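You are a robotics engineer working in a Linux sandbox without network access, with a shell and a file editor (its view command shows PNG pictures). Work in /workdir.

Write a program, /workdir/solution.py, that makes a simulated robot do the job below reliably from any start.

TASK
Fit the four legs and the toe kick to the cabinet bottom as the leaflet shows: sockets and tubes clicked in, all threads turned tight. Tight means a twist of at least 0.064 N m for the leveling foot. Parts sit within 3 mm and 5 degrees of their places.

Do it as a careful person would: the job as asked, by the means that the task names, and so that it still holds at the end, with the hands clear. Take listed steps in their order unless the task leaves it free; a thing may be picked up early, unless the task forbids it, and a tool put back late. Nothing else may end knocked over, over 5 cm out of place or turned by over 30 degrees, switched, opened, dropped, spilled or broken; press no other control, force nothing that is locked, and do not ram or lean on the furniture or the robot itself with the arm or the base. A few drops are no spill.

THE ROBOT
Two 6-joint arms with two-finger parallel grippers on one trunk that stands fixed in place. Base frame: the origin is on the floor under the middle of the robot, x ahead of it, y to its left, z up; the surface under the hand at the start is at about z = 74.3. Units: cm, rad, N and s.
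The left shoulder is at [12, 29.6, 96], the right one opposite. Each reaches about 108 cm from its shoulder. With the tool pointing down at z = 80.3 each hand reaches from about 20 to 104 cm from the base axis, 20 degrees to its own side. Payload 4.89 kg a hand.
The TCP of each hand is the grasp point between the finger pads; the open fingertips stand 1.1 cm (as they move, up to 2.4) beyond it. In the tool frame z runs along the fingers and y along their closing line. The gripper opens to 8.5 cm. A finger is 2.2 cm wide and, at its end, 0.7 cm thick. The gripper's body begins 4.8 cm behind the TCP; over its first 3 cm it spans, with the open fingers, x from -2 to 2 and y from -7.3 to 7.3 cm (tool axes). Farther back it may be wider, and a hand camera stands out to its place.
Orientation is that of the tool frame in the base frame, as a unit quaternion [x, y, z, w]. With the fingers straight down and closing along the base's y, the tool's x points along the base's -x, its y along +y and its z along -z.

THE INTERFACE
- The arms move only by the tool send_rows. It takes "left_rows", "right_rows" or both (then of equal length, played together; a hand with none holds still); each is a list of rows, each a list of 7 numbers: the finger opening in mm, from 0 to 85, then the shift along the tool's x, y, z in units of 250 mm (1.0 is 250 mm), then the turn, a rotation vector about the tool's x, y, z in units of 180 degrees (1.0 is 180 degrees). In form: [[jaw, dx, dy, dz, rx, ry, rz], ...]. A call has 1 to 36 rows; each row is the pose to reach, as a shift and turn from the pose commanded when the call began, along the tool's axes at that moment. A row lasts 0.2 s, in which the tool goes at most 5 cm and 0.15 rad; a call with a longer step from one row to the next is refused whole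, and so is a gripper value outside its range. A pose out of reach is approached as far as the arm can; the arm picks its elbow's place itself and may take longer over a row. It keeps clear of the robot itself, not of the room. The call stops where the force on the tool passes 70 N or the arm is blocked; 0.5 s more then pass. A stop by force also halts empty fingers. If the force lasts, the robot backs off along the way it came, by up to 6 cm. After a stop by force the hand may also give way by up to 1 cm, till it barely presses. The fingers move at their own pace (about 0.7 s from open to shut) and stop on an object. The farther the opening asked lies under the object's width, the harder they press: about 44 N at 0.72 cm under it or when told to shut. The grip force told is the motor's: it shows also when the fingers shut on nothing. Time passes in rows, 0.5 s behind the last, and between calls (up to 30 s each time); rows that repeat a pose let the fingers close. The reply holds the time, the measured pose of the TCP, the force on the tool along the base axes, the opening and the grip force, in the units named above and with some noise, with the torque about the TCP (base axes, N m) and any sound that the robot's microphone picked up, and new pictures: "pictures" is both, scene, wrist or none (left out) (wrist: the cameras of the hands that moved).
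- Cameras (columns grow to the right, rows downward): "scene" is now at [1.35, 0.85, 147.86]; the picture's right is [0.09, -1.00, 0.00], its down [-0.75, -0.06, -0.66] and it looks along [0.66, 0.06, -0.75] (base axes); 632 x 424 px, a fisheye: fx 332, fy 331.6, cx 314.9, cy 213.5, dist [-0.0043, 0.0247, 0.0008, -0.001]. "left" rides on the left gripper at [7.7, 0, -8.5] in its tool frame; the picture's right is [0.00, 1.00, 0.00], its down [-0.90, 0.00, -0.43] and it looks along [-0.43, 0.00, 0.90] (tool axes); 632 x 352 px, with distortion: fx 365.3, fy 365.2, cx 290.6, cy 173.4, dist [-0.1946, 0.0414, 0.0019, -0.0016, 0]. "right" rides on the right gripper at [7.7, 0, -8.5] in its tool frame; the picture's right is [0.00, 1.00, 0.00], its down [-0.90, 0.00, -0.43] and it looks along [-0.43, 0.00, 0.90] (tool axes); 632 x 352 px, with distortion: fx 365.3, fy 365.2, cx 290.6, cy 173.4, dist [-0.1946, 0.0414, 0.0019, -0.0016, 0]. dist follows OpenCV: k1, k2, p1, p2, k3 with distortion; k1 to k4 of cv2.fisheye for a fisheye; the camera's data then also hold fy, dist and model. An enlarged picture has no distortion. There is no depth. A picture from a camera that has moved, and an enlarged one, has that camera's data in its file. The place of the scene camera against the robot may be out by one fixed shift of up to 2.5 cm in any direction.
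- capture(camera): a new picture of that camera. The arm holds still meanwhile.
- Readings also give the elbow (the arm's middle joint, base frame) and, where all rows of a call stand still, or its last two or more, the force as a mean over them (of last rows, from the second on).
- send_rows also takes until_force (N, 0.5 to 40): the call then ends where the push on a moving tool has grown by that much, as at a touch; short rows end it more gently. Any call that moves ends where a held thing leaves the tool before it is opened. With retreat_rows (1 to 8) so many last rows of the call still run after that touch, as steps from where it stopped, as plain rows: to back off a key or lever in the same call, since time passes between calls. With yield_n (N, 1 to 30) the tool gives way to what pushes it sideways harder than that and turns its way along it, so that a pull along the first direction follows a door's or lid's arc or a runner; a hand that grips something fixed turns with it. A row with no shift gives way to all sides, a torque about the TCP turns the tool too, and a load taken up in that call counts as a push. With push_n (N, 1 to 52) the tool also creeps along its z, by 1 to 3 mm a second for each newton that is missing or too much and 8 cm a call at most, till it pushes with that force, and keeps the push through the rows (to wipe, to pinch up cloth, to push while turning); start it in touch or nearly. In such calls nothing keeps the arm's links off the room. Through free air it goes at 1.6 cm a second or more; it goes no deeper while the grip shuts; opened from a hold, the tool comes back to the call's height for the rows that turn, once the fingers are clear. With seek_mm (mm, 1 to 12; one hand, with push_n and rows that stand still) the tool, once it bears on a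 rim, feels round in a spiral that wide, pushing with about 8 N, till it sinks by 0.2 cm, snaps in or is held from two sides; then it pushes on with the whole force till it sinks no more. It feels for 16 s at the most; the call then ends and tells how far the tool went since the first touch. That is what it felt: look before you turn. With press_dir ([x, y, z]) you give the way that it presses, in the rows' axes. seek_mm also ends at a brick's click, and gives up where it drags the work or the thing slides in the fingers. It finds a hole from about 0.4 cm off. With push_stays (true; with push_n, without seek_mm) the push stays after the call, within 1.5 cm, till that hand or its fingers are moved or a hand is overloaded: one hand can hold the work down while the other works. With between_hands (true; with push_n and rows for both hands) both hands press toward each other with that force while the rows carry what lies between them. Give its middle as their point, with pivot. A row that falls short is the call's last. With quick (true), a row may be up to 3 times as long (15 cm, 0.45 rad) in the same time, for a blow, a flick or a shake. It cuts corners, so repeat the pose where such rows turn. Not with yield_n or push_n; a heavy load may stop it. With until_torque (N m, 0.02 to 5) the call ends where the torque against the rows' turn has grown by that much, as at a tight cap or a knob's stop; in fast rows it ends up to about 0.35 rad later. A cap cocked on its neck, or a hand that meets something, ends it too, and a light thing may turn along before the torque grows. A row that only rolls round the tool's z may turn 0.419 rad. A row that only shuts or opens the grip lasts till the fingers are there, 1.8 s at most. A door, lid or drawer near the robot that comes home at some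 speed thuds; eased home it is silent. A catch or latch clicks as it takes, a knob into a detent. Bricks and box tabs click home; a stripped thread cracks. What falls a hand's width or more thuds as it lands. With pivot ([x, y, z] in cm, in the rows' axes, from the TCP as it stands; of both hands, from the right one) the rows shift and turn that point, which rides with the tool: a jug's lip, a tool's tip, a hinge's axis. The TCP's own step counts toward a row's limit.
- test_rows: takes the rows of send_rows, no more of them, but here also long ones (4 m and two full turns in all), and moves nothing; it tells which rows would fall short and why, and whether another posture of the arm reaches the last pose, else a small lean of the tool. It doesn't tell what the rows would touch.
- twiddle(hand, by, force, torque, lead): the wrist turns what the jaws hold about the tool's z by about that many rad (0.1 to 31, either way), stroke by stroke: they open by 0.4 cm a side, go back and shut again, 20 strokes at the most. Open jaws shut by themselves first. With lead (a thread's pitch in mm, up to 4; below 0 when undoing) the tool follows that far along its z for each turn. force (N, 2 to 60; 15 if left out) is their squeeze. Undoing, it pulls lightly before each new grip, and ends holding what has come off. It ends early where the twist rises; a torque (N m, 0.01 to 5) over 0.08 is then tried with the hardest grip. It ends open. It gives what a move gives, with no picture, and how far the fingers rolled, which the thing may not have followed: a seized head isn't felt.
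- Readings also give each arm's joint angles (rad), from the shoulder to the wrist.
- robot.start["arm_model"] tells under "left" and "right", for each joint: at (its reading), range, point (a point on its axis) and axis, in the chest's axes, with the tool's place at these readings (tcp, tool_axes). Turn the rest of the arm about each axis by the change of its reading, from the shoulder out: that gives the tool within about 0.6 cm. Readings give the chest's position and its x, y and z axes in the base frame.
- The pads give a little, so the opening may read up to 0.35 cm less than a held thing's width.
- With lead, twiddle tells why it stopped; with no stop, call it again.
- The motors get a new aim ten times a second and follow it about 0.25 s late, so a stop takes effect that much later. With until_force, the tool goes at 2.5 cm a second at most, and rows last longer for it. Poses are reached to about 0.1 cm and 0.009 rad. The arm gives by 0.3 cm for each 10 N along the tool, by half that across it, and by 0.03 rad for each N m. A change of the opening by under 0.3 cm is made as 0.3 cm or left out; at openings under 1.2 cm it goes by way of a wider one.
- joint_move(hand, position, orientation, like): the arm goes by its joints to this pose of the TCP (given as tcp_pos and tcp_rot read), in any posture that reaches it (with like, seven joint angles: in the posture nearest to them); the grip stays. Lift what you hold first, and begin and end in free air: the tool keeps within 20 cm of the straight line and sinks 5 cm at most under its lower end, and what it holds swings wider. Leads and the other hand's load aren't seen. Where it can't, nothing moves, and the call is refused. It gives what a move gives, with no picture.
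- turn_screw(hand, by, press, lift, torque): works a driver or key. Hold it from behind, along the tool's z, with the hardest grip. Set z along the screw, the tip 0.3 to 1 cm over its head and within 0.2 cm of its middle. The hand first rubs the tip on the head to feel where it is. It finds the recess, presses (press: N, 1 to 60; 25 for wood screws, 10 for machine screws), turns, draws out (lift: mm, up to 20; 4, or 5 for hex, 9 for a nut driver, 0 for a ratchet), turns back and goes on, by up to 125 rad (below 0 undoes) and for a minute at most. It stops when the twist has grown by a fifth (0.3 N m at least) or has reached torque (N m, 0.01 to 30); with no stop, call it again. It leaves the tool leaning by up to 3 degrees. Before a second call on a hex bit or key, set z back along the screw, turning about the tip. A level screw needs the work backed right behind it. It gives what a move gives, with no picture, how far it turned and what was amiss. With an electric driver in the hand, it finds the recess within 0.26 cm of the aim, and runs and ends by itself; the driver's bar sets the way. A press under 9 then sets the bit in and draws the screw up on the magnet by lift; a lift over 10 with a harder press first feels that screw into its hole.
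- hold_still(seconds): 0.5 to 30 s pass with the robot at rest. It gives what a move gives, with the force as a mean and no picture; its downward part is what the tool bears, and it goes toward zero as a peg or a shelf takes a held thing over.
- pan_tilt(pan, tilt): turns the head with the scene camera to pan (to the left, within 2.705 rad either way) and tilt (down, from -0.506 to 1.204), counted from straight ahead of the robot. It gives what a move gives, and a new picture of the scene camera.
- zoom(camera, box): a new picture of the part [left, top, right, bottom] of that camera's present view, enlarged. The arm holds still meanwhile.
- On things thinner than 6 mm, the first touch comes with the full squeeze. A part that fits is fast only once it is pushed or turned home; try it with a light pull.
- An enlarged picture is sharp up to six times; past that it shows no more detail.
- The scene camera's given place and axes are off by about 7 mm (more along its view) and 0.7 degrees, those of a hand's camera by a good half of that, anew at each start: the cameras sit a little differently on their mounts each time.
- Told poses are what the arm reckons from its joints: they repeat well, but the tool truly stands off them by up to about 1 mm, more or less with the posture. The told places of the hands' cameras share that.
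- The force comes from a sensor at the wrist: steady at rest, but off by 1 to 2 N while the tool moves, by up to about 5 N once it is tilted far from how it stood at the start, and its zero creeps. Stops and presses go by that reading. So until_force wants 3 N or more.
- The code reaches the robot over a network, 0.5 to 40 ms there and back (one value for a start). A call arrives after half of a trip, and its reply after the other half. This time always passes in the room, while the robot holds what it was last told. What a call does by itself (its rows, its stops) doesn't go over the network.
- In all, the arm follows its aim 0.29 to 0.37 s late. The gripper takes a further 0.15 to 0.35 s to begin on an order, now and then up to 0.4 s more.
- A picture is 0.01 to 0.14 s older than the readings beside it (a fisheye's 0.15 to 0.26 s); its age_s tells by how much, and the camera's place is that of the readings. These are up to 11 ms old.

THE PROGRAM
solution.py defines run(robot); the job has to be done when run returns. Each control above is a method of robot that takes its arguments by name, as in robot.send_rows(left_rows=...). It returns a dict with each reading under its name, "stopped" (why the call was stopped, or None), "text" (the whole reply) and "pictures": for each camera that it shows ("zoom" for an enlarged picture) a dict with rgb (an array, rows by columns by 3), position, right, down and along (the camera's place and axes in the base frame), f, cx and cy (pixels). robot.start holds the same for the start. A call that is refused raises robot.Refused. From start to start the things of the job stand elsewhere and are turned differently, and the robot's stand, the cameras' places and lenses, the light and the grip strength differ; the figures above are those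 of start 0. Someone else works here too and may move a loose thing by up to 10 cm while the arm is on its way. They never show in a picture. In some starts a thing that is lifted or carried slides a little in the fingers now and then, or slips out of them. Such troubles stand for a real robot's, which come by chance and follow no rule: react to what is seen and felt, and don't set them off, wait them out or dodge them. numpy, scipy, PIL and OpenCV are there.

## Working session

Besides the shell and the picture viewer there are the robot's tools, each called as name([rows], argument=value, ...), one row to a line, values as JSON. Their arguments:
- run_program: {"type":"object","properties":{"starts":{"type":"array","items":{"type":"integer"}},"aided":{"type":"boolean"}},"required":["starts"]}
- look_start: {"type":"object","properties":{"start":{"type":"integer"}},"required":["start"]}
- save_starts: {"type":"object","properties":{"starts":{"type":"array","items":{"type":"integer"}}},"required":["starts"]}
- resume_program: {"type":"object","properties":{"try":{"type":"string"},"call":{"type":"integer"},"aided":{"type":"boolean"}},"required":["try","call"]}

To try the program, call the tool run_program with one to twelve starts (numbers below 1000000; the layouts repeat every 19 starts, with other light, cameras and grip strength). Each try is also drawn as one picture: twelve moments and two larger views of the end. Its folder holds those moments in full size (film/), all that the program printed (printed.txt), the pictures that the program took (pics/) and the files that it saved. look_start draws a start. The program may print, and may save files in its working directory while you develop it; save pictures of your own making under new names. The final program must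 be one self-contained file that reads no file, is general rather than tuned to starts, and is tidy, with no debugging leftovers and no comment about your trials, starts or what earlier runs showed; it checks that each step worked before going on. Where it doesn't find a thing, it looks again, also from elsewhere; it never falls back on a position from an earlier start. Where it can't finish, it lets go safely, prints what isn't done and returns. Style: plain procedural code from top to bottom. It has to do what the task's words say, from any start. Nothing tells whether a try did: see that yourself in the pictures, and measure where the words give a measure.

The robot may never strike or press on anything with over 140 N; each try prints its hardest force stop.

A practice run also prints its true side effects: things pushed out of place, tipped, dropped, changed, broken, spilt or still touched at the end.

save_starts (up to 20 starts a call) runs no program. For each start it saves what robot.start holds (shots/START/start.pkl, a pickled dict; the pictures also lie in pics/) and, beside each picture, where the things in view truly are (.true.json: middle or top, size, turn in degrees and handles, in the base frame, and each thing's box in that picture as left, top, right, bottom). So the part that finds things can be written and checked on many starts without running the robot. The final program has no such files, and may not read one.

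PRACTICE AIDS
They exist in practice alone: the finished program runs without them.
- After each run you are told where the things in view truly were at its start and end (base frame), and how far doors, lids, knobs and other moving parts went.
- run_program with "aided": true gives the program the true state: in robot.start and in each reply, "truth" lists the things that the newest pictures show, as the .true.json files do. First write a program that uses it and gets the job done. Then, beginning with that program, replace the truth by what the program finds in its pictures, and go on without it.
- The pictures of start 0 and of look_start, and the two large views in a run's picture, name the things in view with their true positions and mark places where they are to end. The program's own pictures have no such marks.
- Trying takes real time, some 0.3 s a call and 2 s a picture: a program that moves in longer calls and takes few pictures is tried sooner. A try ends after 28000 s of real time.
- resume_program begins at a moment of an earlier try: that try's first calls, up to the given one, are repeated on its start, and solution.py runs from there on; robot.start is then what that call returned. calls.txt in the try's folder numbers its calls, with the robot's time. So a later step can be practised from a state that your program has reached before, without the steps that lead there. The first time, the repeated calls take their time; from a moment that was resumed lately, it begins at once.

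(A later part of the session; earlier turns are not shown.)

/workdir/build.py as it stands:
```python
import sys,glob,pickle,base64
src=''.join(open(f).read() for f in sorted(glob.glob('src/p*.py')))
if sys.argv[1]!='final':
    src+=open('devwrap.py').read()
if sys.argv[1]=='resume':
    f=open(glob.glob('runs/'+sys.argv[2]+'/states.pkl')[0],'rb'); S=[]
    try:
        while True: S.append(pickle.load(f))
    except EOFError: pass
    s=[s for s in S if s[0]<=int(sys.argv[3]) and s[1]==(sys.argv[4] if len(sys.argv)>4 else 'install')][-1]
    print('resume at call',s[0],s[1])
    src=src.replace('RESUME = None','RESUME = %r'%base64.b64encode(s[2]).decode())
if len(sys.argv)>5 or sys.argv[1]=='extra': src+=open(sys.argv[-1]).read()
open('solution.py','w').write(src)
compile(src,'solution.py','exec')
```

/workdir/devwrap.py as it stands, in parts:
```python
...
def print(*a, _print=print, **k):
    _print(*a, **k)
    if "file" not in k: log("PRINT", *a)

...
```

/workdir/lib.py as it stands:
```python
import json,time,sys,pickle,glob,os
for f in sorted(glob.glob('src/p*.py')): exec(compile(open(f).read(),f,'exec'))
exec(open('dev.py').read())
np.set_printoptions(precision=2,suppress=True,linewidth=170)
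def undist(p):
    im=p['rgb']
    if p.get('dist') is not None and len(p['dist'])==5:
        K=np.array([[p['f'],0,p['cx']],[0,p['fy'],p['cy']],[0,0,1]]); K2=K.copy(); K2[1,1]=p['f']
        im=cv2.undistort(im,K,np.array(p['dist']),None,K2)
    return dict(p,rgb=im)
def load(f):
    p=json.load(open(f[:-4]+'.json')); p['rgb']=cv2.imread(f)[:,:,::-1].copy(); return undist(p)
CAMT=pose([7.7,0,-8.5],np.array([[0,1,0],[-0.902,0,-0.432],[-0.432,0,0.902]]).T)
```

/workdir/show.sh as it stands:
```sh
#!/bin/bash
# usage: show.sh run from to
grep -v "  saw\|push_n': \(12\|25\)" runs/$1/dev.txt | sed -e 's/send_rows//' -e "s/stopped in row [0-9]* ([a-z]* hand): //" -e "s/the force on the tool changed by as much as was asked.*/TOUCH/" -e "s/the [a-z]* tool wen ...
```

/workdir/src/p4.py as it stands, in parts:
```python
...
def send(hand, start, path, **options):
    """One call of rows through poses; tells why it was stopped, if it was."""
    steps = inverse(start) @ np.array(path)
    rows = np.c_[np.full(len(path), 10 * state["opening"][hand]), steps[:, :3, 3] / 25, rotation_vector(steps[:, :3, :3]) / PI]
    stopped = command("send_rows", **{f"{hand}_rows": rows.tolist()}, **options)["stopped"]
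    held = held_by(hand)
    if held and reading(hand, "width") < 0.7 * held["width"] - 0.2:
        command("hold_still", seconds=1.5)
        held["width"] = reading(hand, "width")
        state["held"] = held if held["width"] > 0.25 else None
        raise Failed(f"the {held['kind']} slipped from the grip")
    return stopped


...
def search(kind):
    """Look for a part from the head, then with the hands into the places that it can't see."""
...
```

View /workdir/runs/019_start4/film.png

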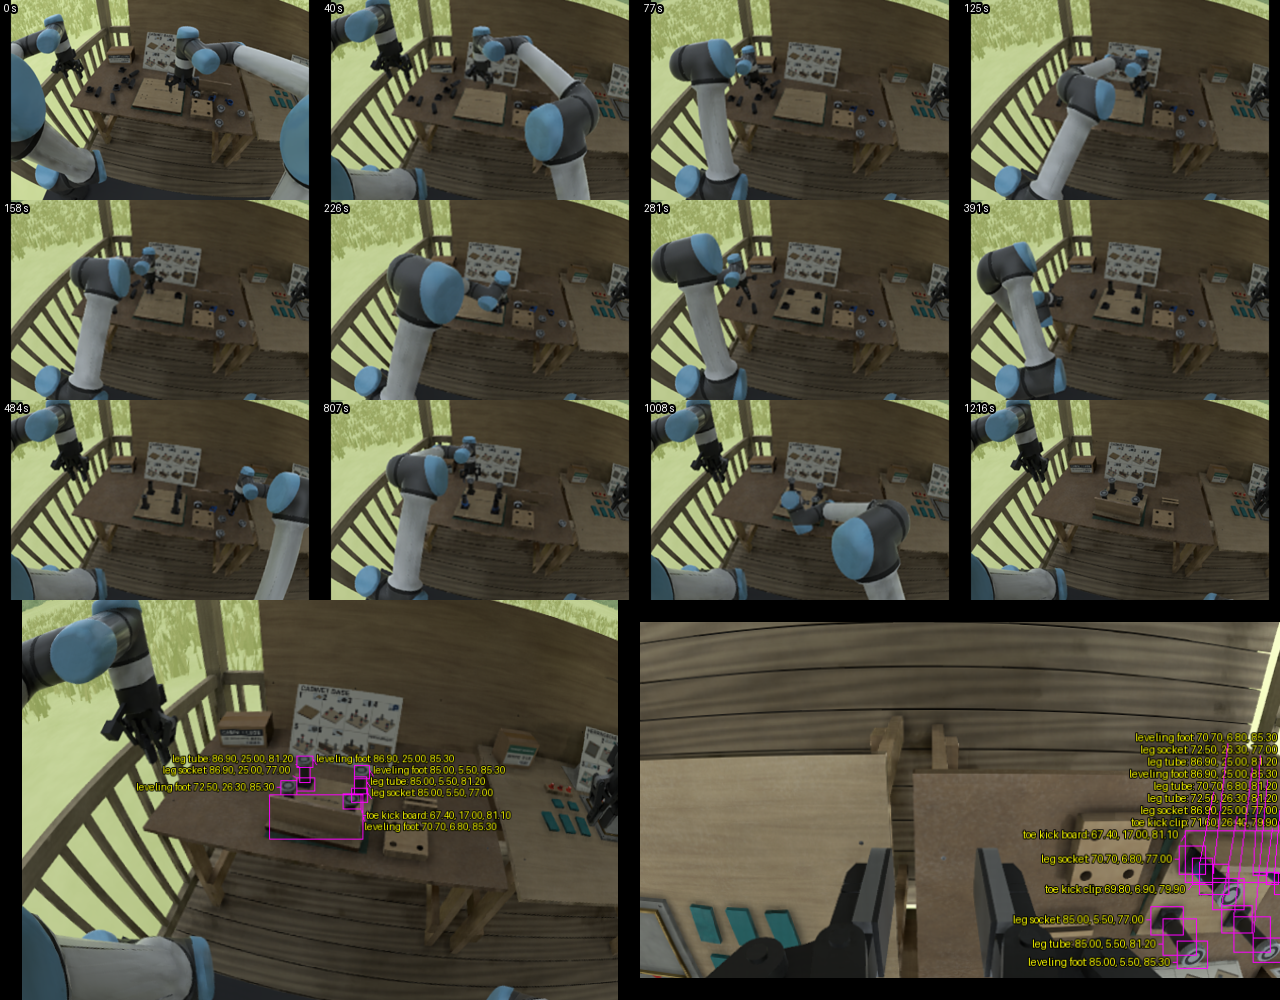

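```bash
cd /workdir && for r in 019_start4 019_start0 019_start6; do grep "twiddle\|push_n': 4\|panel share" runs/$r/dev.txt | tail -19 | sed -e 's/send_rows//' -e "s/, 'press_dir': ''//" -e 's/  */ /g' -e "s/{'hand.*'lead': 4}//" | cut -c1-260; echo; done
```

```text
[259 t581] panel share 0.89 moved [ 0.09 0.03 -0. ] -0.0007 [76.6 16.05 75.25] err[0.1 0.05 0.05] tilt0/0 yaw0.0/-90.0
[263 t589] l {'push_n': 4} [85.71 6.2 88.41] F [0.9, -2.1, 2.6] T [-0.2, 0.09, -0.01] w 5.08 []
[266 t665] twiddle l  [85.62 6.21 87.46] F [0.1, -0.4, 0.2] T [0.05, 0.01, -0.01] w 7.36 ['fingers rolled: 18.151', 'strokes: 7']
[267 t692] twiddle l  [85.58 6.21 87.36] F [0.2, -0.2, 0.1] T [0.02, 0.04, -0.03] w 7.4 ['fingers rolled: 2.199', 'strokes: 3', 'stopped: the twist at the wrist rose to the torque asked for']
[280 t724] panel share 0.92 moved [-0.05 0.1 -0. ] -0.0230 [76.55 16.15 75.25] err[0.05 0.05 0.05] tilt0/0 yaw-1.3/-91.0
[283 t732] l {'push_n': 4} [85.98 25.71 88.4 ] F [-0.3, -0.3, 4.0] T [0.06, 0.11, 0.0] w 5.08 []
[287 t807] twiddle l  [85.96 25.7 87.23] F [0.5, -0.1, 0.0] T [-0.01, 0.1, -0.01] w 7.36 ['fingers rolled: 18.151', 'strokes: 7']
[288 t834] twiddle l  [85.94 25.71 87.17] F [0.3, -0.2, -0.2] T [0.0, 0.02, -0.01] w 7.32 ['fingers rolled: 2.199', 'strokes: 3', 'stopped: the twist at the wrist rose to the torque asked for']
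[300 t865] panel share 0.73 moved [ 0.03 -0.03 0. ] -0.0029 [76.58 16.12 75.25] err[0.08 0.02 0.05] tilt0/0 yaw-1.5/-91.0
[305 t874] r {'push_n': 4} [71.1 6.37 88.42] F [-1.6, -0.4, 4.1] T [-0.02, -0.07, 0.01] w 5.04 []
[310 t954] twiddle r  [71.05 6.38 87.45] F [-1.4, -0.1, 0.1] T [0.02, -0.19, -0.02] w 7.36 ['fingers rolled: 18.5', 'strokes: 7']
[311 t981] twiddle r  [71.2 6.63 87.42] F [-1.1, 0.1, 0.1] T [0.0, -0.18, -0.01] w 7.4 ['fingers rolled: 2.286', 'strokes: 3', 'stopped: the twist at the wrist rose to the torque asked for']
[336 t1039] panel share 0.72 moved [0.42 0.11 0. ] -0.0625 [77. 16.23 75.25] err[0.1 0.03 0.05] tilt0/0 yaw-5.0/-95.0
[341 t1049] l {'push_n': 4} [72.66 26.38 88.95] F [-0.5, -0.3, 4.7] T [0.05, 0.14, 0.0] w 5.0 []
[346 t1127] twiddle l  [72.68 26.43 87.46] F [0.3, 0.1, -0.5] T [-0.04, 0.06, -0.02] w 7.36 ['fingers rolled: 18.151', 'strokes: 7']
[347 t1155] twiddle l  [72.56 26.38 87.39] F [0.6, -0.4, -0.9] T [0.03, 0.1, -0.03] w 7.32 ['fingers rolled: 2.199', 'strokes: 3', 'stopped: the twist at the wrist rose to the torque asked for']
[355 t1172] panel share 0.54 moved [-0.18 -0.1 0. ] -0.0072 [76.82 16.14 75.26] err[0.02 0.04 0.06] tilt0/0 yaw-5.5/-95.0
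[357 t1175] panel share 0.62 moved [-0.04 0.01 -0. ] -0.0008 [76.78 16.14 75.25] err[-0.02 0.04 0.05] tilt0/0 yaw-5.5/-95.0
[376 t1216] panel share 0.63 moved [-0.04 -0.13 -0. ] -0.0010 [76.74 16.01 75.25] tilt0

[230 t508] panel share 0.80 moved [ 0.01 -0.02 0. ] 0.0026 [71.64 1.03 75.24] err[0.14 0.03 0.04] tilt0/0 yaw0.1/-90.0
[233 t516] r {'push_n': 4} [80.87 -8.94 88.41] F [-1.5, -4.1, 3.7] T [0.34, -0.03, 0.03] w 4.99 []
[237 t594] twiddle r  [80.75 -8.89 87.38] F [-0.1, -0.1, 0.5] T [0.04, 0.0, 0.02] w 7.41 ['fingers rolled: 18.5', 'strokes: 7']
[238 t621] twiddle r  [80.73 -8.94 87.32] F [-0.6, 0.6, 0.3] T [-0.08, -0.07, 0.01] w 7.41 ['fingers rolled: 2.199', 'strokes: 3', 'stopped: the twist at the wrist rose to the torque asked for']
[263 t685] panel share 0.78 moved [ 0.01 -0.04 -0. ] -0.0065 [71.65 0.99 75.24] tilt0
[266 t692] l {'push_n': 4} [80.83 10.7 88.36] F [-0.1, -0.7, 4.1] T [0.09, -0.1, 0.02] w 5.07 []
[269 t769] twiddle l  [80.81 10.71 87.55] F [0.1, -0.8, 0.4] T [0.06, 0.04, -0.01] w 7.41 ['fingers rolled: 18.151', 'strokes: 7']
[270 t797] twiddle l  [80.82 10.7 87.49] F [0.2, -0.6, 0.5] T [0.06, 0.05, 0.0] w 7.41 ['fingers rolled: 2.199', 'strokes: 3', 'stopped: the twist at the wrist rose to the torque asked for']
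[282 t828] panel share 0.58 moved [ 0.03 0.05 -0.01] -0.0062 [71.68 1.04 75.23] err[0.18 0.04 0.03] tilt0/0 yaw-0.6/-91.0
[286 t836] r {'push_n': 4} [66.25 -8.79 88.34] F [-1.6, -3.3, 3.0] T [0.02, -0.06, 0.01] w 4.99 []
[291 t916] twiddle r  [66.23 -8.89 87.42] F [-0.1, -0.3, 1.0] T [0.07, -0.01, 0.0] w 7.41 ['fingers rolled: 18.5', 'strokes: 7']
[292 t944] twiddle r  [66.31 -8.82 87.37] F [-0.2, 0.1, 1.0] T [-0.01, -0.04, -0.01] w 7.41 ['fingers rolled: 2.269', 'strokes: 3', 'stopped: the twist at the wrist rose to the torque asked for']
[303 t970] panel share 0.78 moved [ 0.09 0.02 -0. ] -0.0198 [71.77 1.06 75.23] err[0.17 0.06 0.03] tilt0/0 yaw-1.8/-92.0
[308 t979] r {'push_n': 4} [66.75 10.95 89.08] F [-1.0, -3.4, 4.2] T [0.07, -0.02, 0.0] w 5.07 []
[312 t1056] twiddle r  [66.74 10.9 87.43] F [0.2, 0.1, 1.1] T [0.02, 0.01, -0.03] w 7.41 ['fingers rolled: 18.5', 'strokes: 7']
[313 t1083] twiddle r  [66.72 10.79 87.32] F [-0.3, -0.9, 0.8] T [0.15, -0.04, -0.02] w 7.37 ['fingers rolled: 2.199', 'strokes: 3', 'stopped: the twist at the wrist rose to the torque asked for']
[319 t1094] panel share 0.54 moved [-0.26 -0.28 -0. ] -0.0249 [71.51 0.78 75.22] err[0.11 0.08 0.02] tilt0/0 yaw-3.2/-93.0
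[321 t1097] panel share 0.63 moved [ 0.01 -0.01 -0. ] 0.0016 [71.52 0.77 75.22] err[0.12 0.07 0.02] tilt0/0 yaw-3.1/-93.0
[339 t1136] panel share 0.56 moved [-0.04 0.03 -0. ] 0.0006 [71.48 0.8 75.22] tilt0

[214 t468] panel share 0.78 moved [-0.03 0. -0. ] 0.0035 [76.47 0.87 75.17] err[-0.03 -0.03 -0.03] tilt0/0 yaw0.2/-90.0
[219 t478] r {'push_n': 4} [85.69 -8.76 88.39] F [0.4, -0.3, 3.5] T [-0.04, 0.12, 0.03] w 5.07 []
[222 t553] twiddle r  [85.71 -8.88 87.16] F [0.7, 0.4, -0.8] T [-0.07, 0.07, 0.01] w 7.41 ['fingers rolled: 18.5', 'strokes: 7']
[223 t581] twiddle r  [85.69 -8.85 87.09] F [0.3, 0.1, 0.8] T [-0.03, 0.03, 0.01] w 7.41 ['fingers rolled: 2.234', 'strokes: 3', 'stopped: the twist at the wrist rose to the torque asked for']
[238 t616] panel share 0.79 moved [0.21 0.21 0. ] 0.0015 [76.68 1.08 75.17] err[ 0.18 0.18 -0.03] tilt0/0 yaw0.3/-90.0
[241 t623] l {'push_n': 4} [85.76 10.83 89.41] F [-1.1, 0.2, 4.6] T [-0.03, -0.09, 0.02] w 5.01 []
[246 t698] twiddle l  [85.84 10.82 87.66] F [-0.8, 0.5, -0.3] T [-0.09, -0.12, 0.01] w 7.35 ['fingers rolled: 18.151', 'strokes: 7']
[247 t725] twiddle l  [85.76 10.85 87.61] F [-0.9, 0.9, 0.0] T [-0.14, -0.13, 0.0] w 7.41 ['fingers rolled: 2.234', 'strokes: 3', 'stopped: the twist at the wrist rose to the torque asked for']
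[260 t755] panel share 0.64 moved [-0.35 -0.09 -0. ] -0.0148 [76.33 0.98 75.16] err[-0.07 -0.02 -0.04] tilt0/0 yaw-0.6/-91.0
[263 t763] r {'push_n': 4} [70.99 -8.71 88.36] F [-0.4, 2.2, 5.3] T [0.03, 0.11, 0.03] w 5.04 []
[267 t837] twiddle r  [71. -8.69 87.25] F [0.0, 0.1, 0.3] T [-0.03, -0.02, 0.01] w 7.35 ['fingers rolled: 18.5', 'strokes: 7']
[268 t864] twiddle r  [71. -8.71 87.22] F [0.4, 1.1, 0.2] T [-0.19, 0.02, 0.01] w 7.35 ['fingers rolled: 2.234', 'strokes: 3', 'stopped: the twist at the wrist rose to the torque asked for']
[279 t886] panel share 0.62 moved [-0.03 0.02 -0.01] -0.0094 [76.3 1. 75.16] err[ 0. -0.1 -0.04] tilt0/0 yaw-1.1/-91.0
[282 t893] r {'push_n': 4} [71.27 11.01 88.54] F [0.6, 2.5, 2.8] T [0.12, 0.12, 0.04] w 5.01 []
[285 t967] twiddle r  [71.4 11. 87.42] F [0.1, -0.4, 0.6] T [0.02, -0.02, 0.02] w 7.35 ['fingers rolled: 18.5', 'strokes: 7']
[286 t994] twiddle r  [71.39 11.04 87.29] F [0.8, -0.5, -0.1] T [0.05, 0.1, 0.02] w 7.35 ['fingers rolled: 2.339', 'strokes: 3', 'stopped: the twist at the wrist rose to the torque asked for']
[292 t1005] panel share 0.54 moved [-0.04 -0.05 -0.01] -0.0192 [76.27 0.96 75.15] err[-0.03 -0.04 -0.05] tilt0/0 yaw-2.2/-92.0
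[294 t1008] panel share 0.60 moved [ 0. -0. -0.01] 0.0009 [76.27 0.96 75.14] err[-0.03 -0.04 -0.06] tilt0/0 yaw-2.2/-92.0
[312 t1047] panel share 0.63 moved [-0.01 0.06 -0. ] 0.0021 [76.26 1.01 75.14] tilt0
```

```bash
cd /workdir && python3 build.py dev && export OMP_NUM_THREADS=1 OPENBLAS_NUM_THREADS=1 && python3 t23.py 200 202; (nohup nice -n 19 python3 t23.py 202 320 > tmp/pl_c.txt 2>&1 &)
```

```text
200 [61.5 11. ]  6s
201 [66.5 16. ]  4s
```

run_program(starts=[13,2,5,8,11,14], aided=true)

```text
start 13: the program ran to its end; ended at 1066 s after 331 calls; force stops 0; side effects: none; picture: runs/020_start13/film.png
truly, at the start (base frame, cm): toe kick clip middle [51.1, -35.2, 75.2], turned 176.0 degrees; toe kick clip middle [77.8, -9.1, 75.2], turned -157.0 degrees; toe kick board middle [71.4, -16.5, 79.5], turned -90.0 degrees; leg socket middle [52.2, 47.2, 75.8], turned 165.0 degrees; leg tube middle [80.0, 39.7, 75.7], turned 62.0 degrees; leveling foot middle [62.7, -31.6, 75.7], turned 21.0 degrees; leg socket middle [48.5, 37.3, 75.8], turned -93.0 degrees; leg tube middle [46.1, 60.8, 75.7], turned -96.0 degrees; leveling foot middle [65.7, -18.8, 75.7], turned -67.0 degrees; leg socket middle [56.6, 58.7, 75.8], turned 91.0 degrees; leg tube middle [85.7, 52.9, 75.7], turned -119.0 degrees; leveling foot middle [60.6, -2.5, 75.7], turned -13.0 degrees; leg socket middle [66.4, 69.4, 75.8], turned 100.0 degrees; leg tube middle [71.3, 49.8, 75.7], turned 85.0 degrees; leveling foot middle [49.2, -23.4, 75.7], turned -53.0 degrees; cabinet bottom panel middle [61.5, 16.0, 75.2], turned -90.0 degrees
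truly, at the end (base frame, cm): toe kick clip middle [54.7, 6.9, 79.9], turned -95.0 degrees; toe kick clip middle [56.3, 26.5, 79.9], turned -95.0 degrees; toe kick board middle [52.2, 17.0, 81.1], turned -95.0 degrees; leg socket middle [69.9, 5.8, 77.0], turned 86.0 degrees; leg tube middle [71.5, 25.3, 81.2], turned 173.0 degrees; leveling foot middle [55.6, 6.9, 85.3], turned -126.0 degrees; leg socket middle [55.6, 6.9, 77.0], turned -94.0 degrees; leg tube middle [55.6, 6.9, 81.2], turned 145.0 degrees; leveling foot middle [71.5, 25.3, 85.3], turned 134.0 degrees; leg socket middle [71.5, 25.3, 77.0], turned 86.0 degrees; leg tube middle [57.1, 26.4, 81.2], turned 178.0 degrees; leveling foot middle [57.1, 26.4, 85.3], turned 127.0 degrees; leg socket middle [57.1, 26.4, 77.0], turned 85.0 degrees; leg tube middle [69.9, 5.8, 81.2], turned 154.0 degrees; leveling foot middle [69.9, 5.8, 85.3], turned 157.0 degrees
The legs and the toe kick are fitted.
END calls 331 time 1066.0 cpu 35 fitted 14

start 2: the program ran to its end; ended at 1035 s after 308 calls; force stops 0; side effects: none; picture: runs/020_start2/film.png
truly, at the start (base frame, cm): toe kick clip middle [42.3, -31.0, 75.2], turned -142.0 degrees; toe kick clip middle [63.4, -44.8, 75.2], turned 142.0 degrees; toe kick board middle [71.4, -26.5, 79.5], turned -90.0 degrees; leg socket middle [47.9, 28.3, 75.8], turned 9.0 degrees; leg tube middle [45.4, 38.7, 75.7], turned -96.0 degrees; leveling foot middle [45.7, -44.3, 75.7], turned -25.0 degrees; leg socket middle [60.9, 27.9, 75.8], turned 164.0 degrees; leg tube middle [78.8, 34.5, 75.7], turned 0.0 degrees; leveling foot middle [43.0, -20.2, 75.7], turned -98.0 degrees; leg socket middle [69.7, 34.8, 75.8], turned -99.0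 degrees; leg tube middle [79.7, 45.3, 75.7], turned 131.0 degrees; leveling foot middle [80.7, -22.1, 75.7], turned 32.0 degrees; leg socket middle [53.9, 51.4, 75.8], turned -172.0 degrees; leg tube middle [68.8, 47.8, 75.7], turned -171.0 degrees; leveling foot middle [65.7, -26.0, 75.7], turned -165.0 degrees; cabinet bottom panel middle [61.5, 6.0, 75.2], turned -90.0 degrees
truly, at the end (base frame, cm): toe kick clip middle [55.3, -3.8, 79.9], turned -90.0 degrees; toe kick clip middle [55.5, 15.8, 79.9], turned -90.0 degrees; toe kick board middle [52.1, 5.9, 81.1], turned -90.0 degrees; leg socket middle [70.6, -3.9, 77.0], turned 0.0 degrees; leg tube middle [70.6, -3.9, 81.2], turned 150.0 degrees; leveling foot middle [70.6, -3.9, 85.3], turned -164.0 degrees; leg socket middle [70.7, 15.7, 77.0], turned 180.0 degrees; leg tube middle [56.3, 15.8, 81.2], turned -176.0 degrees; leveling foot middle [70.7, 15.7, 85.3], turned 124.0 degrees; leg socket middle [56.3, 15.8, 77.0], turned -90.0 degrees; leg tube middle [70.7, 15.7, 81.2], turned 152.0 degrees; leveling foot middle [56.2, -3.8, 85.3], turned -123.0 degrees; leg socket middle [56.2, -3.8, 77.0], turned 180.0 degrees; leg tube middle [56.2, -3.8, 81.2], turned 103.0 degrees; leveling foot middle [56.3, 15.8, 85.3], turned 57.0 degrees
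The legs and the toe kick are fitted.
END calls 308 time 1034.9 cpu 29 fitted 14

start 5: the program ran to its end; ended at 1066 s after 330 calls; force stops 0; side effects: none; picture: runs/020_start5/film.png
truly, at the start (base frame, cm): toe kick clip middle [47.9, -22.9, 75.2], turned -166.0 degrees; toe kick clip middle [61.4, -40.9, 75.2], turned -141.0 degrees; toe kick board middle [76.4, -21.5, 79.5], turned -90.0 degrees; leg socket middle [70.6, 63.5, 75.8], turned 79.0 degrees; leg tube middle [52.1, 37.4, 75.7], turned 29.0 degrees; leveling foot middle [50.2, -38.4, 75.7], turned -121.0 degrees; leg socket middle [65.8, 32.7, 75.8], turned 107.0 degrees; leg tube middle [84.8, 12.7, 75.7], turned 78.0 degrees; leveling foot middle [70.0, -39.3, 75.7], turned -11.0 degrees; leg socket middle [80.6, 52.8, 75.8], turned -139.0 degrees; leg tube middle [85.2, 30.3, 75.7], turned -75.0 degrees; leveling foot middle [70.2, -16.9, 75.7], turned 34.0 degrees; leg socket middle [84.6, 41.6, 75.8], turned 35.0 degrees; leg tube middle [53.3, 47.5, 75.7], turned -131.0 degrees; leveling foot middle [86.4, -27.1, 75.7], turned -175.0 degrees; cabinet bottom panel middle [66.5, 11.0, 75.2], turned -90.0 degrees
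truly, at the end (base frame, cm): toe kick clip middle [60.5, 20.8, 79.9], turned -90.0 degrees; toe kick clip middle [60.3, 1.2, 79.9], turned -90.0 degrees; toe kick board middle [57.1, 11.0, 81.1], turned -91.0 degrees; leg socket middle [61.2, 1.2, 77.0], turned -1.0 degrees; leg tube middle [61.2, 1.2, 81.2], turned -154.0 degrees; leveling foot middle [61.2, 1.2, 85.3], turned 106.0 degrees; leg socket middle [75.8, 20.7, 77.0], turned 90.0 degrees; leg tube middle [75.8, 20.7, 81.2], turned -150.0 degrees; leveling foot middle [75.6, 1.1, 85.3], turned -160.0 degrees; leg socket middle [61.4, 20.8, 77.0], turned 179.0 degrees; leg tube middle [75.6, 1.1, 81.2], turned 150.0 degrees; leveling foot middle [75.8, 20.7, 85.3], turned -118.0 degrees; leg socket middle [75.6, 1.1, 77.0], turned -1.0 degrees; leg tube middle [61.4, 20.8, 81.2], turned 176.0 degrees; leveling foot middle [61.4, 20.8, 85.3], turned 40.0 degrees
The legs and the toe kick are fitted.
END calls 330 time 1066.1 cpu 28 fitted 14

start 8: the program ran to its end; ended at 1164 s after 360 calls; force stops 0; side effects: none; picture: runs/020_start8/film.png
truly, at the start (base frame, cm): toe kick clip middle [86.4, -36.9, 75.2], turned 109.0 degrees; toe kick clip middle [76.0, -36.3, 75.2], turned 177.0 degrees; toe kick board middle [86.4, -16.5, 79.5], turned -90.0 degrees; leg socket middle [83.4, 63.9, 75.8], turned -149.0 degrees; leg tube middle [95.7, 19.7, 75.7], turned 62.0 degrees; leveling foot middle [64.4, -7.4, 76.7], turned -90.0 degrees; leg socket middle [68.3, 49.8, 75.8], turned 76.0 degrees; leg tube middle [59.1, 31.8, 75.7], turned 60.0 degrees; leveling foot middle [66.2, -20.2, 75.7], turned 27.0 degrees; leg socket middle [68.8, 37.8, 75.8], turned 24.0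 degrees; leg tube middle [78.9, 47.8, 75.7], turned -40.0 degrees; leveling foot middle [80.3, -5.7, 75.7], turned -29.0 degrees; leg socket middle [95.1, 45.1, 75.8], turned -50.0 degrees; leg tube middle [85.1, 39.8, 75.7], turned 40.0 degrees; leveling foot middle [95.1, -6.8, 75.7], turned 125.0 degrees; cabinet bottom panel middle [76.5, 16.0, 75.2], turned -90.0 degrees
truly, at the end (base frame, cm): toe kick clip middle [71.3, 25.9, 79.9], turned -96.0 degrees; toe kick clip middle [69.2, 6.5, 79.9], turned -97.0 degrees; toe kick board middle [67.0, 16.6, 81.1], turned -96.0 degrees; leg socket middle [86.5, 24.3, 77.0], turned 174.0 degrees; leg tube middle [84.4, 4.8, 81.2], turned 145.0 degrees; leveling foot middle [70.0, 6.4, 85.3], turned 98.0 degrees; leg socket middle [70.0, 6.4, 77.0], turned -6.0 degrees; leg tube middle [70.0, 6.4, 81.2], turned 156.0 degrees; leveling foot middle [86.5, 24.3, 85.3], turned -57.0 degrees; leg socket middle [84.4, 4.8, 77.0], turned -6.0 degrees; leg tube middle [86.5, 24.3, 81.2], turned 157.0 degrees; leveling foot middle [84.4, 4.8, 85.3], turned 164.0 degrees; leg socket middle [72.2, 25.8, 77.0], turned -96.0 degrees; leg tube middle [72.2, 25.8, 81.2], turned 172.0 degrees; leveling foot middle [72.2, 25.8, 85.3], turned -82.0 degrees
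The legs and the toe kick are fitted.
END calls 360 time 1164.3 cpu 37 fitted 14

start 11: the program ran to its end; ended at 1121 s after 351 calls; force stops 1, the hardest at 70 N; side effects: none; picture: runs/020_start11/film.png
truly, at the start (base frame, cm): toe kick clip middle [65.7, -28.3, 75.2], turned -80.0 degrees; toe kick board middle [76.4, -21.5, 79.5], turned -90.0 degrees; leg socket middle [79.4, 35.8, 75.8], turned 85.0 degrees; leg tube middle [56.6, 34.2, 75.7], turned 115.0 degrees; leveling foot middle [55.6, -30.1, 75.7], turned -112.0 degrees; leg socket middle [56.7, 44.9, 75.8], turned 132.0 degrees; leg tube middle [85.2, 13.8, 75.7], turned -123.0 degrees; leveling foot middle [70.2, -11.4, 75.7], turned 179.0 degrees; leg socket middle [63.4, 57.3, 75.8], turned -165.0 degrees; leg tube middle [86.1, 51.4, 75.7], turned 29.0 degrees; leveling foot middle [69.2, -38.3, 75.7], turned 162.0 degrees; leg socket middle [78.7, 60.8, 75.8], turned 92.0 degrees; leg tube middle [72.6, 48.9, 75.7], turned 86.0 degrees; leveling foot middle [58.0, -40.9, 75.7], turned 34.0 degrees; cabinet bottom panel middle [66.5, 11.0, 75.2], turned -90.0 degrees
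truly, at the end (base frame, cm): toe kick clip middle [60.5, 20.9, 79.9], turned -91.0 degrees; toe kick clip middle [60.1, 1.4, 79.9], turned -91.0 degrees; toe kick board middle [57.0, 11.2, 81.1], turned -91.0 degrees; leg socket middle [75.8, 20.6, 77.0], turned 89.0 degrees; leg tube middle [61.0, 1.3, 81.2], turned 159.0 degrees; leveling foot middle [75.8, 20.6, 85.3], turned 113.0 degrees; leg socket middle [75.4, 1.0, 77.0], turned 89.0 degrees; leg tube middle [75.4, 1.0, 81.2], turned 141.0 degrees; leveling foot middle [61.4, 20.9, 85.3], turned 23.0 degrees; leg socket middle [61.0, 1.3, 77.0], turned 179.0 degrees; leg tube middle [75.8, 20.6, 81.2], turned 154.0 degrees; leveling foot middle [75.4, 1.0, 85.3], turned 21.0 degrees; leg socket middle [61.4, 20.9, 77.0], turned 89.0 degrees; leg tube middle [61.4, 20.9, 81.2], turned 169.0 degrees; leveling foot middle [61.0, 1.3, 85.3], turned -101.0 degrees
Trouble: the board slipped from the grip
The legs and the toe kick are fitted.
END calls 351 time 1121.3 cpu 36 fitted 14

start 14: the program ran to its end; ended at 1094 s after 347 calls; force stops 0; side effects: none; picture: runs/020_start14/film.png
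truly, at the start (base frame, cm): toe kick clip middle [63.7, -46.5, 75.2], turned -84.0 degrees; toe kick clip middle [50.1, -34.2, 75.2], turned 54.0 degrees; toe kick board middle [76.4, -26.5, 79.5], turned -90.0 degrees; leg socket middle [55.1, 36.9, 75.8], turned -1.0 degrees; leg tube middle [69.6, 33.6, 75.7], turned -73.0 degrees; leveling foot middle [52.1, -13.0, 75.7], turned -13.0 degrees; leg socket middle [70.3, 43.4, 75.8], turned -154.0 degrees; leg tube middle [84.5, 44.9, 75.7], turned -54.0 degrees; leveling foot middle [83.1, -30.3, 75.7], turned -20.0 degrees; leg socket middle [89.3, 37.2, 75.8], turned 82.0 degrees; leg tube middle [74.2, 57.0, 75.7], turned -86.0 degrees; leveling foot middle [68.4, -16.2, 75.7], turned 69.0 degrees; leg socket middle [80.5, 31.6, 75.8], turned 95.0 degrees; leg tube middle [84.2, 51.3, 75.7], turned 2.0 degrees; leveling foot middle [64.3, -29.9, 75.7], turned 159.0 degrees; cabinet bottom panel middle [66.5, 6.0, 75.2], turned -90.0 degrees
truly, at the end (base frame, cm): toe kick clip middle [59.6, -3.8, 79.9], turned -92.0 degrees; toe kick clip middle [60.3, 15.8, 79.9], turned -92.0 degrees; toe kick board middle [56.6, 6.1, 81.1], turned -92.0 degrees; leg socket middle [60.5, -3.8, 77.0], turned -2.0 degrees; leg tube middle [74.9, -4.4, 81.2], turned 158.0 degrees; leveling foot middle [75.6, 15.2, 85.3], turned 127.0 degrees; leg socket middle [61.2, 15.8, 77.0], turned 178.0 degrees; leg tube middle [75.6, 15.2, 81.2], turned 149.0 degrees; leveling foot middle [61.2, 15.8, 85.3], turned 119.0 degrees; leg socket middle [75.6, 15.2, 77.0], turned 88.0 degrees; leg tube middle [61.2, 15.8, 81.2], turned 174.0 degrees; leveling foot middle [74.9, -4.4, 85.3], turned -97.0 degrees; leg socket middle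 [74.9, -4.4, 77.0], turned 89.0 degrees; leg tube middle [60.5, -3.8, 81.2], turned 146.0 degrees; leveling foot middle [60.5, -3.8, 85.3], turned 13.0 degrees
Trouble: the socket slipped from the grip
The legs and the toe kick are fitted.
END calls 347 time 1094.2 cpu 42 fitted 14
```

```bash
cd /workdir; ./show.sh 020_start11 305 351 | cut -c1-200; grep -i "70 N\|passed\|force stop" runs/020_start11/dev.txt | cut -c1-300; cat tmp/pl_c.txt | grep -c .; grep : tmp/pl_c.txt
```

```text
[305 t1024] panel share 0.51 moved [-0.1 0.01 -0.01] -0.0188 [66.39 11.03 75.19] err[-0.01 0.03 -0.01] tilt0/0 yaw-1.2/-91.0
[305 t1024] clip angle -0.123 [60.2 1.46 79.84] err[-0. 0.06 -0.06] tilt0/0 yaw-8.2/-98.0
[307 t1032] r {'until_force': 6} [56.44 2.08 81.61] F [0.5, -0.4, 0.9] T [0.08, 0.14, 0.01] w 3.67 []
[309 t1036] r {'until_force': 8} [56.4 1.49 81.59] F [0.1, 0.2, 2.8] T [0.06, 0.03, 0.03] w 1.6 []
[313 t1042] panel share 0.53 moved [-0.01 0.01 -0.01] -0.0009 [66.38 11.04 75.19] err[-0.02 0.04 -0.01] tilt0/0 yaw-1.2/-91.0
[313 t1042] clip angle -0.012 [60.17 1.38 79.84] err[ 0.07 -0.02 -0.06] tilt0/0 yaw-1.9/-92.0
[315 t1045] panel share 0.57 moved [-0.05 -0.01 -0.01] 0.0018 [66.33 11.04 75.18] err[-0.07 0.04 -0.02] tilt0/0 yaw-1.1/-91.0
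[315 t1045] clip angle -0.003 [60.52 20.95 79.83] err[ 0.02 0.05 -0.07] tilt0/0 yaw-1.3/-91.0
[319 t1057] r {'until_force': 7} [ 75.86 -21.36 83.28] F [0.7, 0.3, 0.7] T [-0.04, 0.09, 0.02] w 3.99 []
[320 t1059] picked [ 75.87 -21.36 83.29] w 1.2
[322 t1062] r {} [ 75.85 -21.34 97.08] F [1.1, 0.9, -0.1] T [-0.11, 0.16, 0.0] w 0.0 ['the held thing left the tool']
[323 t1064] PRINT Trouble: the board slipped from the grip
[324 t1066] r {'until_force': 15} [ 75.86 -21.32 101.08] F [1.3, 1.8, -0.2] T [-0.26, 0.18, 0.0] w 0.0 []
[328 t1070] survey [66.41 11.02 75.18] tilt0 
[328 t1070] ======== board
[330 t1078] panel share 0.53 moved [-0.01 -0.02 -0.01] -0.0008 [66.41 11. 75.18] err[ 0.01 0. -0.02] tilt0/0 yaw-1.2/-91.0
[330 t1078] clip angle -0.007 [60.21 1.33 79.83] err[ 0.11 -0.07 -0.07] tilt0/0 yaw-1.6/-92.0
[332 t1081] panel share 0.54 moved [-0.05 0.02 -0.01] 0.0007 [66.36 11.02 75.17] err[-0.04 0.02 -0.03] tilt0/0 yaw-1.1/-91.0
[332 t1081] clip angle 0.001 [60.56 20.94 79.82] err[ 0.06 0.04 -0.08] tilt0/0 yaw-1.1/-91.0
[336 t1093] r {'until_force': 7} [ 75.85 -20.68 83.32] F [-0.3, -0.2, 0.3] T [0.02, -0.03, 0.03] w 4.03 []
[337 t1094] picked [ 75.86 -20.68 83.32] w 1.2
[341 t1103] board seen [ 0. -0.16 0. ] 0.003 gap 0.18 [54.54 11.09 86.06] err[-0.56 -0.11 -0.04] tilt0/0 yaw-1.1/-91.0
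[345 t1112] r {'until_force': 6} [56.44 11.26 85.04] F [1.1, 1.1, -2.2] T [-0.17, 0.16, 0.02] w 1.2 []
[346 t1113] r {'until_force': 6} [56.42 11.28 84.93] F [1.2, 1.0, -1.9] T [-0.2, 0.15, 0.03] w 1.2 ["TOUCH
[346 t1113] let go at [-9.98 0.23 0.01]
[351 t1121] panel share 0.59 moved [ 0.03 -0.02 0. ] -0.0004 [66.39 11. 75.17] tilt0
[351 t1121] board seen [ 0. -0.05 -0.16] 0.001 gap 0.18 [56.56 11.14 80.91] err[-0.44 -0.06 -0.19] tilt0/0 yaw-1.2/-91.0
[351 t1121] PRINT The legs and the toe kick are fitted.
[351 t1121] PRINT END calls 351 time 1121.3 cpu 36 fitted 14
[74 t148]     send_rows l {} [63.5  57.39 78.  ] F [-0.1, -0.3, 0.5] T [0.01, 0.0, 0.02] w 3.72 ['stopped in row 1 (left hand): the force on the tool passed its limit at 70 N (the readings are from after the stop)']
118
240 [81.5 11. ]  foot[ 15 -22]t90:19/w5.0 15s
244 [81.5 -4. ]  foot[ 18 -26]t49:16/w5.0 21s
289 [76.5 16. ]  clip[ 16 -22]t0:8/w0.8 6s
299 [81.5 11. ]  clip[ 16 -20]t0:9/w0.8 10s
302 [81.5 11. ]  clip[ 22 -23]t0:8/w0.8 10s
```

```bash
cd /workdir && ./show.sh 020_start11 30 82 | cut -c1-220; grep "saw left socket" runs/020_start11/dev.txt | head; python3 - <<'E'
import re,glob
for f in sorted(glob.glob('/workdir/runs/0[12][069]*/dev.txt')):
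    L=open(f).read().split('\n'); s=[]
    for i,l in enumerate(L):
        m=re.search(r'picked \[(.*)\] w ([\d.]+)',l)
        if m and 3.6<float(m[2])<4.05: s.append(m[1].split()[2])
    t=[l for l in L if 'prepared' in l]
    if t: print(f.split('/')[-2],t[0].split('table')[1][:6],s)
E
```

```text
[30 t57] calibrated [ 0.17 -0.2 0.15] [ 0.36 0.2 -0.54] [66.46 11.03 75.12] err[-0.04 0.03 -0.08] tilt0/0 yaw-0.0/-90.0
[30 t57] calibrated [-0.47 1.44 -1.15] [ 0.96 0.5 -0.82] [66.47 11.03 75.17] err[-0.03 0.03 -0.03] tilt0/0 yaw-0.1/-90.0
[34 t62] survey [66.47 10.97 75.17] tilt0 cffffsssstttt
[34 t62] prepared: table 73.97 holder True board True walls [([97.0, 54.0], 86), ([93.0, 4.0], 82), ([95.0, 4.0], 89), ([97.0, 4.0], 108)]
[34 t62] ======== install socket (9.2, -9.8) cpu 11
[34 t62] plan ('socket', (9.2, -9.8)) left 0.5 [56.73 44.92 75.72] None grasp tilt 0.00
[36 t74] plan ('socket', (9.2, -9.8)) left 0.5 [56.77 44.93 75.73] left grasp tilt 0.00
[38 t80] l {'until_force': 7} [56.76 44.91 77.96] F [0.4, -0.1, 0.1] T [0.02, 0.05, 0.03] w 5.65 []
[39 t82] picked [56.76 44.91 77.98] w 3.8
[41 t86] held socket share 0.99 moved [-0.07 0.03 0.05] [-0. -0. 0.1] [75.68 6.34 84.24] err[-0.02 0.04 0.04] tilt1/0 yaw0.4/90.0
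[41 t86] panel share 0.90 moved [0.06 0.05 0.01] 0.0002 [66.53 11.02 75.18] err[ 0.03 0.02 -0.02] tilt0/0 yaw-0.1/-90.0
[45 t94] l {'until_force': 7} [75.79 1.15 79.34] F [-0.4, 0.0, 1.7] T [-0.01, -0.04, 0.03] w 3.8 ["TOUCH
[45 t94] entered: off goal [ 0.02 -0.03 0.21]
[48 t99] l {'push_n': 38} [75.75 1.19 79.19] F [-11.3, 5.7, 36.6] T [-0.06, 0.25, -0.09] w 3.8 ['heard: snap']
[50 t102] let go at [ 9.18 -9.8 -0.83]
[52 t104] ======== install socket (9.2, 9.8) cpu 12
[52 t104] plan ('socket', (9.2, 9.8)) left 0.5 [79.43 35.81 75.72] None grasp tilt 0.00
[54 t108] plan ('socket', (9.2, 9.8)) left 0.5 [79.52 35.83 75.72] left grasp tilt 0.00
[56 t114] l {'until_force': 7} [79.52 35.75 77.9 ] F [0.2, -0.3, 0.8] T [0.05, 0.01, 0.03] w 5.65 []
[57 t116] picked [79.54 35.74 77.99] w 3.93
[59 t119] held socket share 0.86 moved [0.03 0.12 0.08] [-0. -0. -0.] [74.26 25.86 84.21] err[-0.04 0.06 0.01] tilt1/1 yaw89.9/90.0
[59 t119] panel share 0.88 moved [-0. 0.03 0. ] 0.0025 [66.53 11.05 75.18] err[ 0.03 0.05 -0.02] tilt0/0 yaw0.1/-90.0
[62 t126] l {'until_force': 7} [75.87 20.81 79.34] F [-0.2, 0.2, 1.2] T [-0.01, -0.03, 0.02] w 3.93 ["TOUCH
[62 t126] entered: off goal [ 0.01 -0.01 0.22]
[65 t131] l {'push_n': 38} [75.84 20.79 79.18] F [-11.3, 2.2, 38.2] T [0.14, 0.24, -0.04] w 3.93 ['heard: snap']
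[67 t133] let go at [ 9.18 9.78 -0.83]
[69 t136] ======== install socket (-5.2, -9.8) cpu 13
[69 t136] plan ('socket', (-5.2, -9.8)) left 0.5 [63.47 57.38 75.72] None grasp tilt 0.00
[71 t140] plan ('socket', (-5.2, -9.8)) left 0.5 [63.46 57.39 75.72] left grasp tilt 0.00
[73 t147] l {'until_force': 7} [63.54 57.42 77.93] F [-0.1, -0.2, 0.5] T [0.04, -0.01, 0.03] w 5.61 []
[74 t148] l {} [63.5 57.39 78. ] F [-0.1, -0.3, 0.5] T [0.01, 0.0, 0.02] w 3.72 ['the force on the tool passed its limit at 70 N (the readings are from after the stop)']
[74 t148] picked [63.5 57.39 78. ] w 3.72
[76 t152] held socket share 0.94 moved [-0.09 0.03 0.1 ] [ 0. -0. -0.1] [59.84 6.31 84.33] err[-0.06 0.01 0.03] tilt0/0 yaw-0.0/-180.0
[76 t152] panel share 0.77 moved [-0.03 -0.01 0.02] -0.0018 [66.5 11.04 75.2 ] err[-0. 0.04 -0. ] tilt0/0 yaw-0.0/-90.0
[78 t158] l {'until_force': 7} [61.47 1.18 79.33] F [-0.4, -0.2, 6.4] T [0.11, 0.04, 0.02] w 3.72 []
[78 t158] entered: off goal [ 0.05 -0.04 0.2 ]
[82 t164] let go at [-5.19 -9.84 -0.82]
[36 t74]   saw left socket 0.89 s1.00 [56.77 44.93 75.73] err[ 0.07  0.03 -0.07] tilt0/0 yaw42.0/132.0
[54 t108]   saw left socket 0.92 s1.00 [79.52 35.83 75.72] err[ 0.12  0.03 -0.08] tilt0/0 yaw84.6/85.0
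[71 t140]   saw left socket 0.88 s1.00 [63.46 57.39 75.72] err[ 0.06  0.09 -0.08] tilt0/0 yaw14.9/-165.0
[87 t173]   saw left socket 0.92 s1.00 [78.82 60.84 75.73] err[ 0.12  0.04 -0.07] tilt0/0 yaw1.7/92.0
016_start10  73.99 ['78.16', '78.16', '78.09', '78.12']
016_start12  73.95 ['78.15', '78.11', '77.97', '78.19']
016_start17  74.00 ['78.04', '78.', '78.05', '77.99']
016_start3  74.00 ['77.98', '80.1', '80.1', '77.99', '78.02', '78.05']
016_start4  73.99 ['78.', '78.']
016_start7  73.98 ['78.27', '78.12', '78.2', '78.']
019_start0  74.02 ['78.01', '77.98', '77.98', '78.02']
019_start10  73.98 ['78.11', '78.11', '78.11', '78.15']
019_start12  73.94 ['78.19', '78.11', '78.19', '77.96']
019_start13  74.04 ['78.03', '77.94', '78.', '78.05']
019_start4  74.03 ['78.', '78.01', '78.05', '78.25', '78.']
019_start6  73.97 ['78.18', '78.01', '78.01', '78.21']
020_start11  73.97 ['77.98', '77.99', '78.', '77.97']
020_start13  74.03 ['78.04', '78.05', '78.05', '78.02']
020_start14  74.01 ['78.04', '78.04', '77.99', '78.01', '78.02']
020_start2  73.94 ['77.97', '77.99', '77.95', '77.98']
020_start5  73.99 ['77.99', '77.98', '78.12', '78.']
020_start8  73.99 ['77.96', '77.97', '78.01', '78.13']
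```

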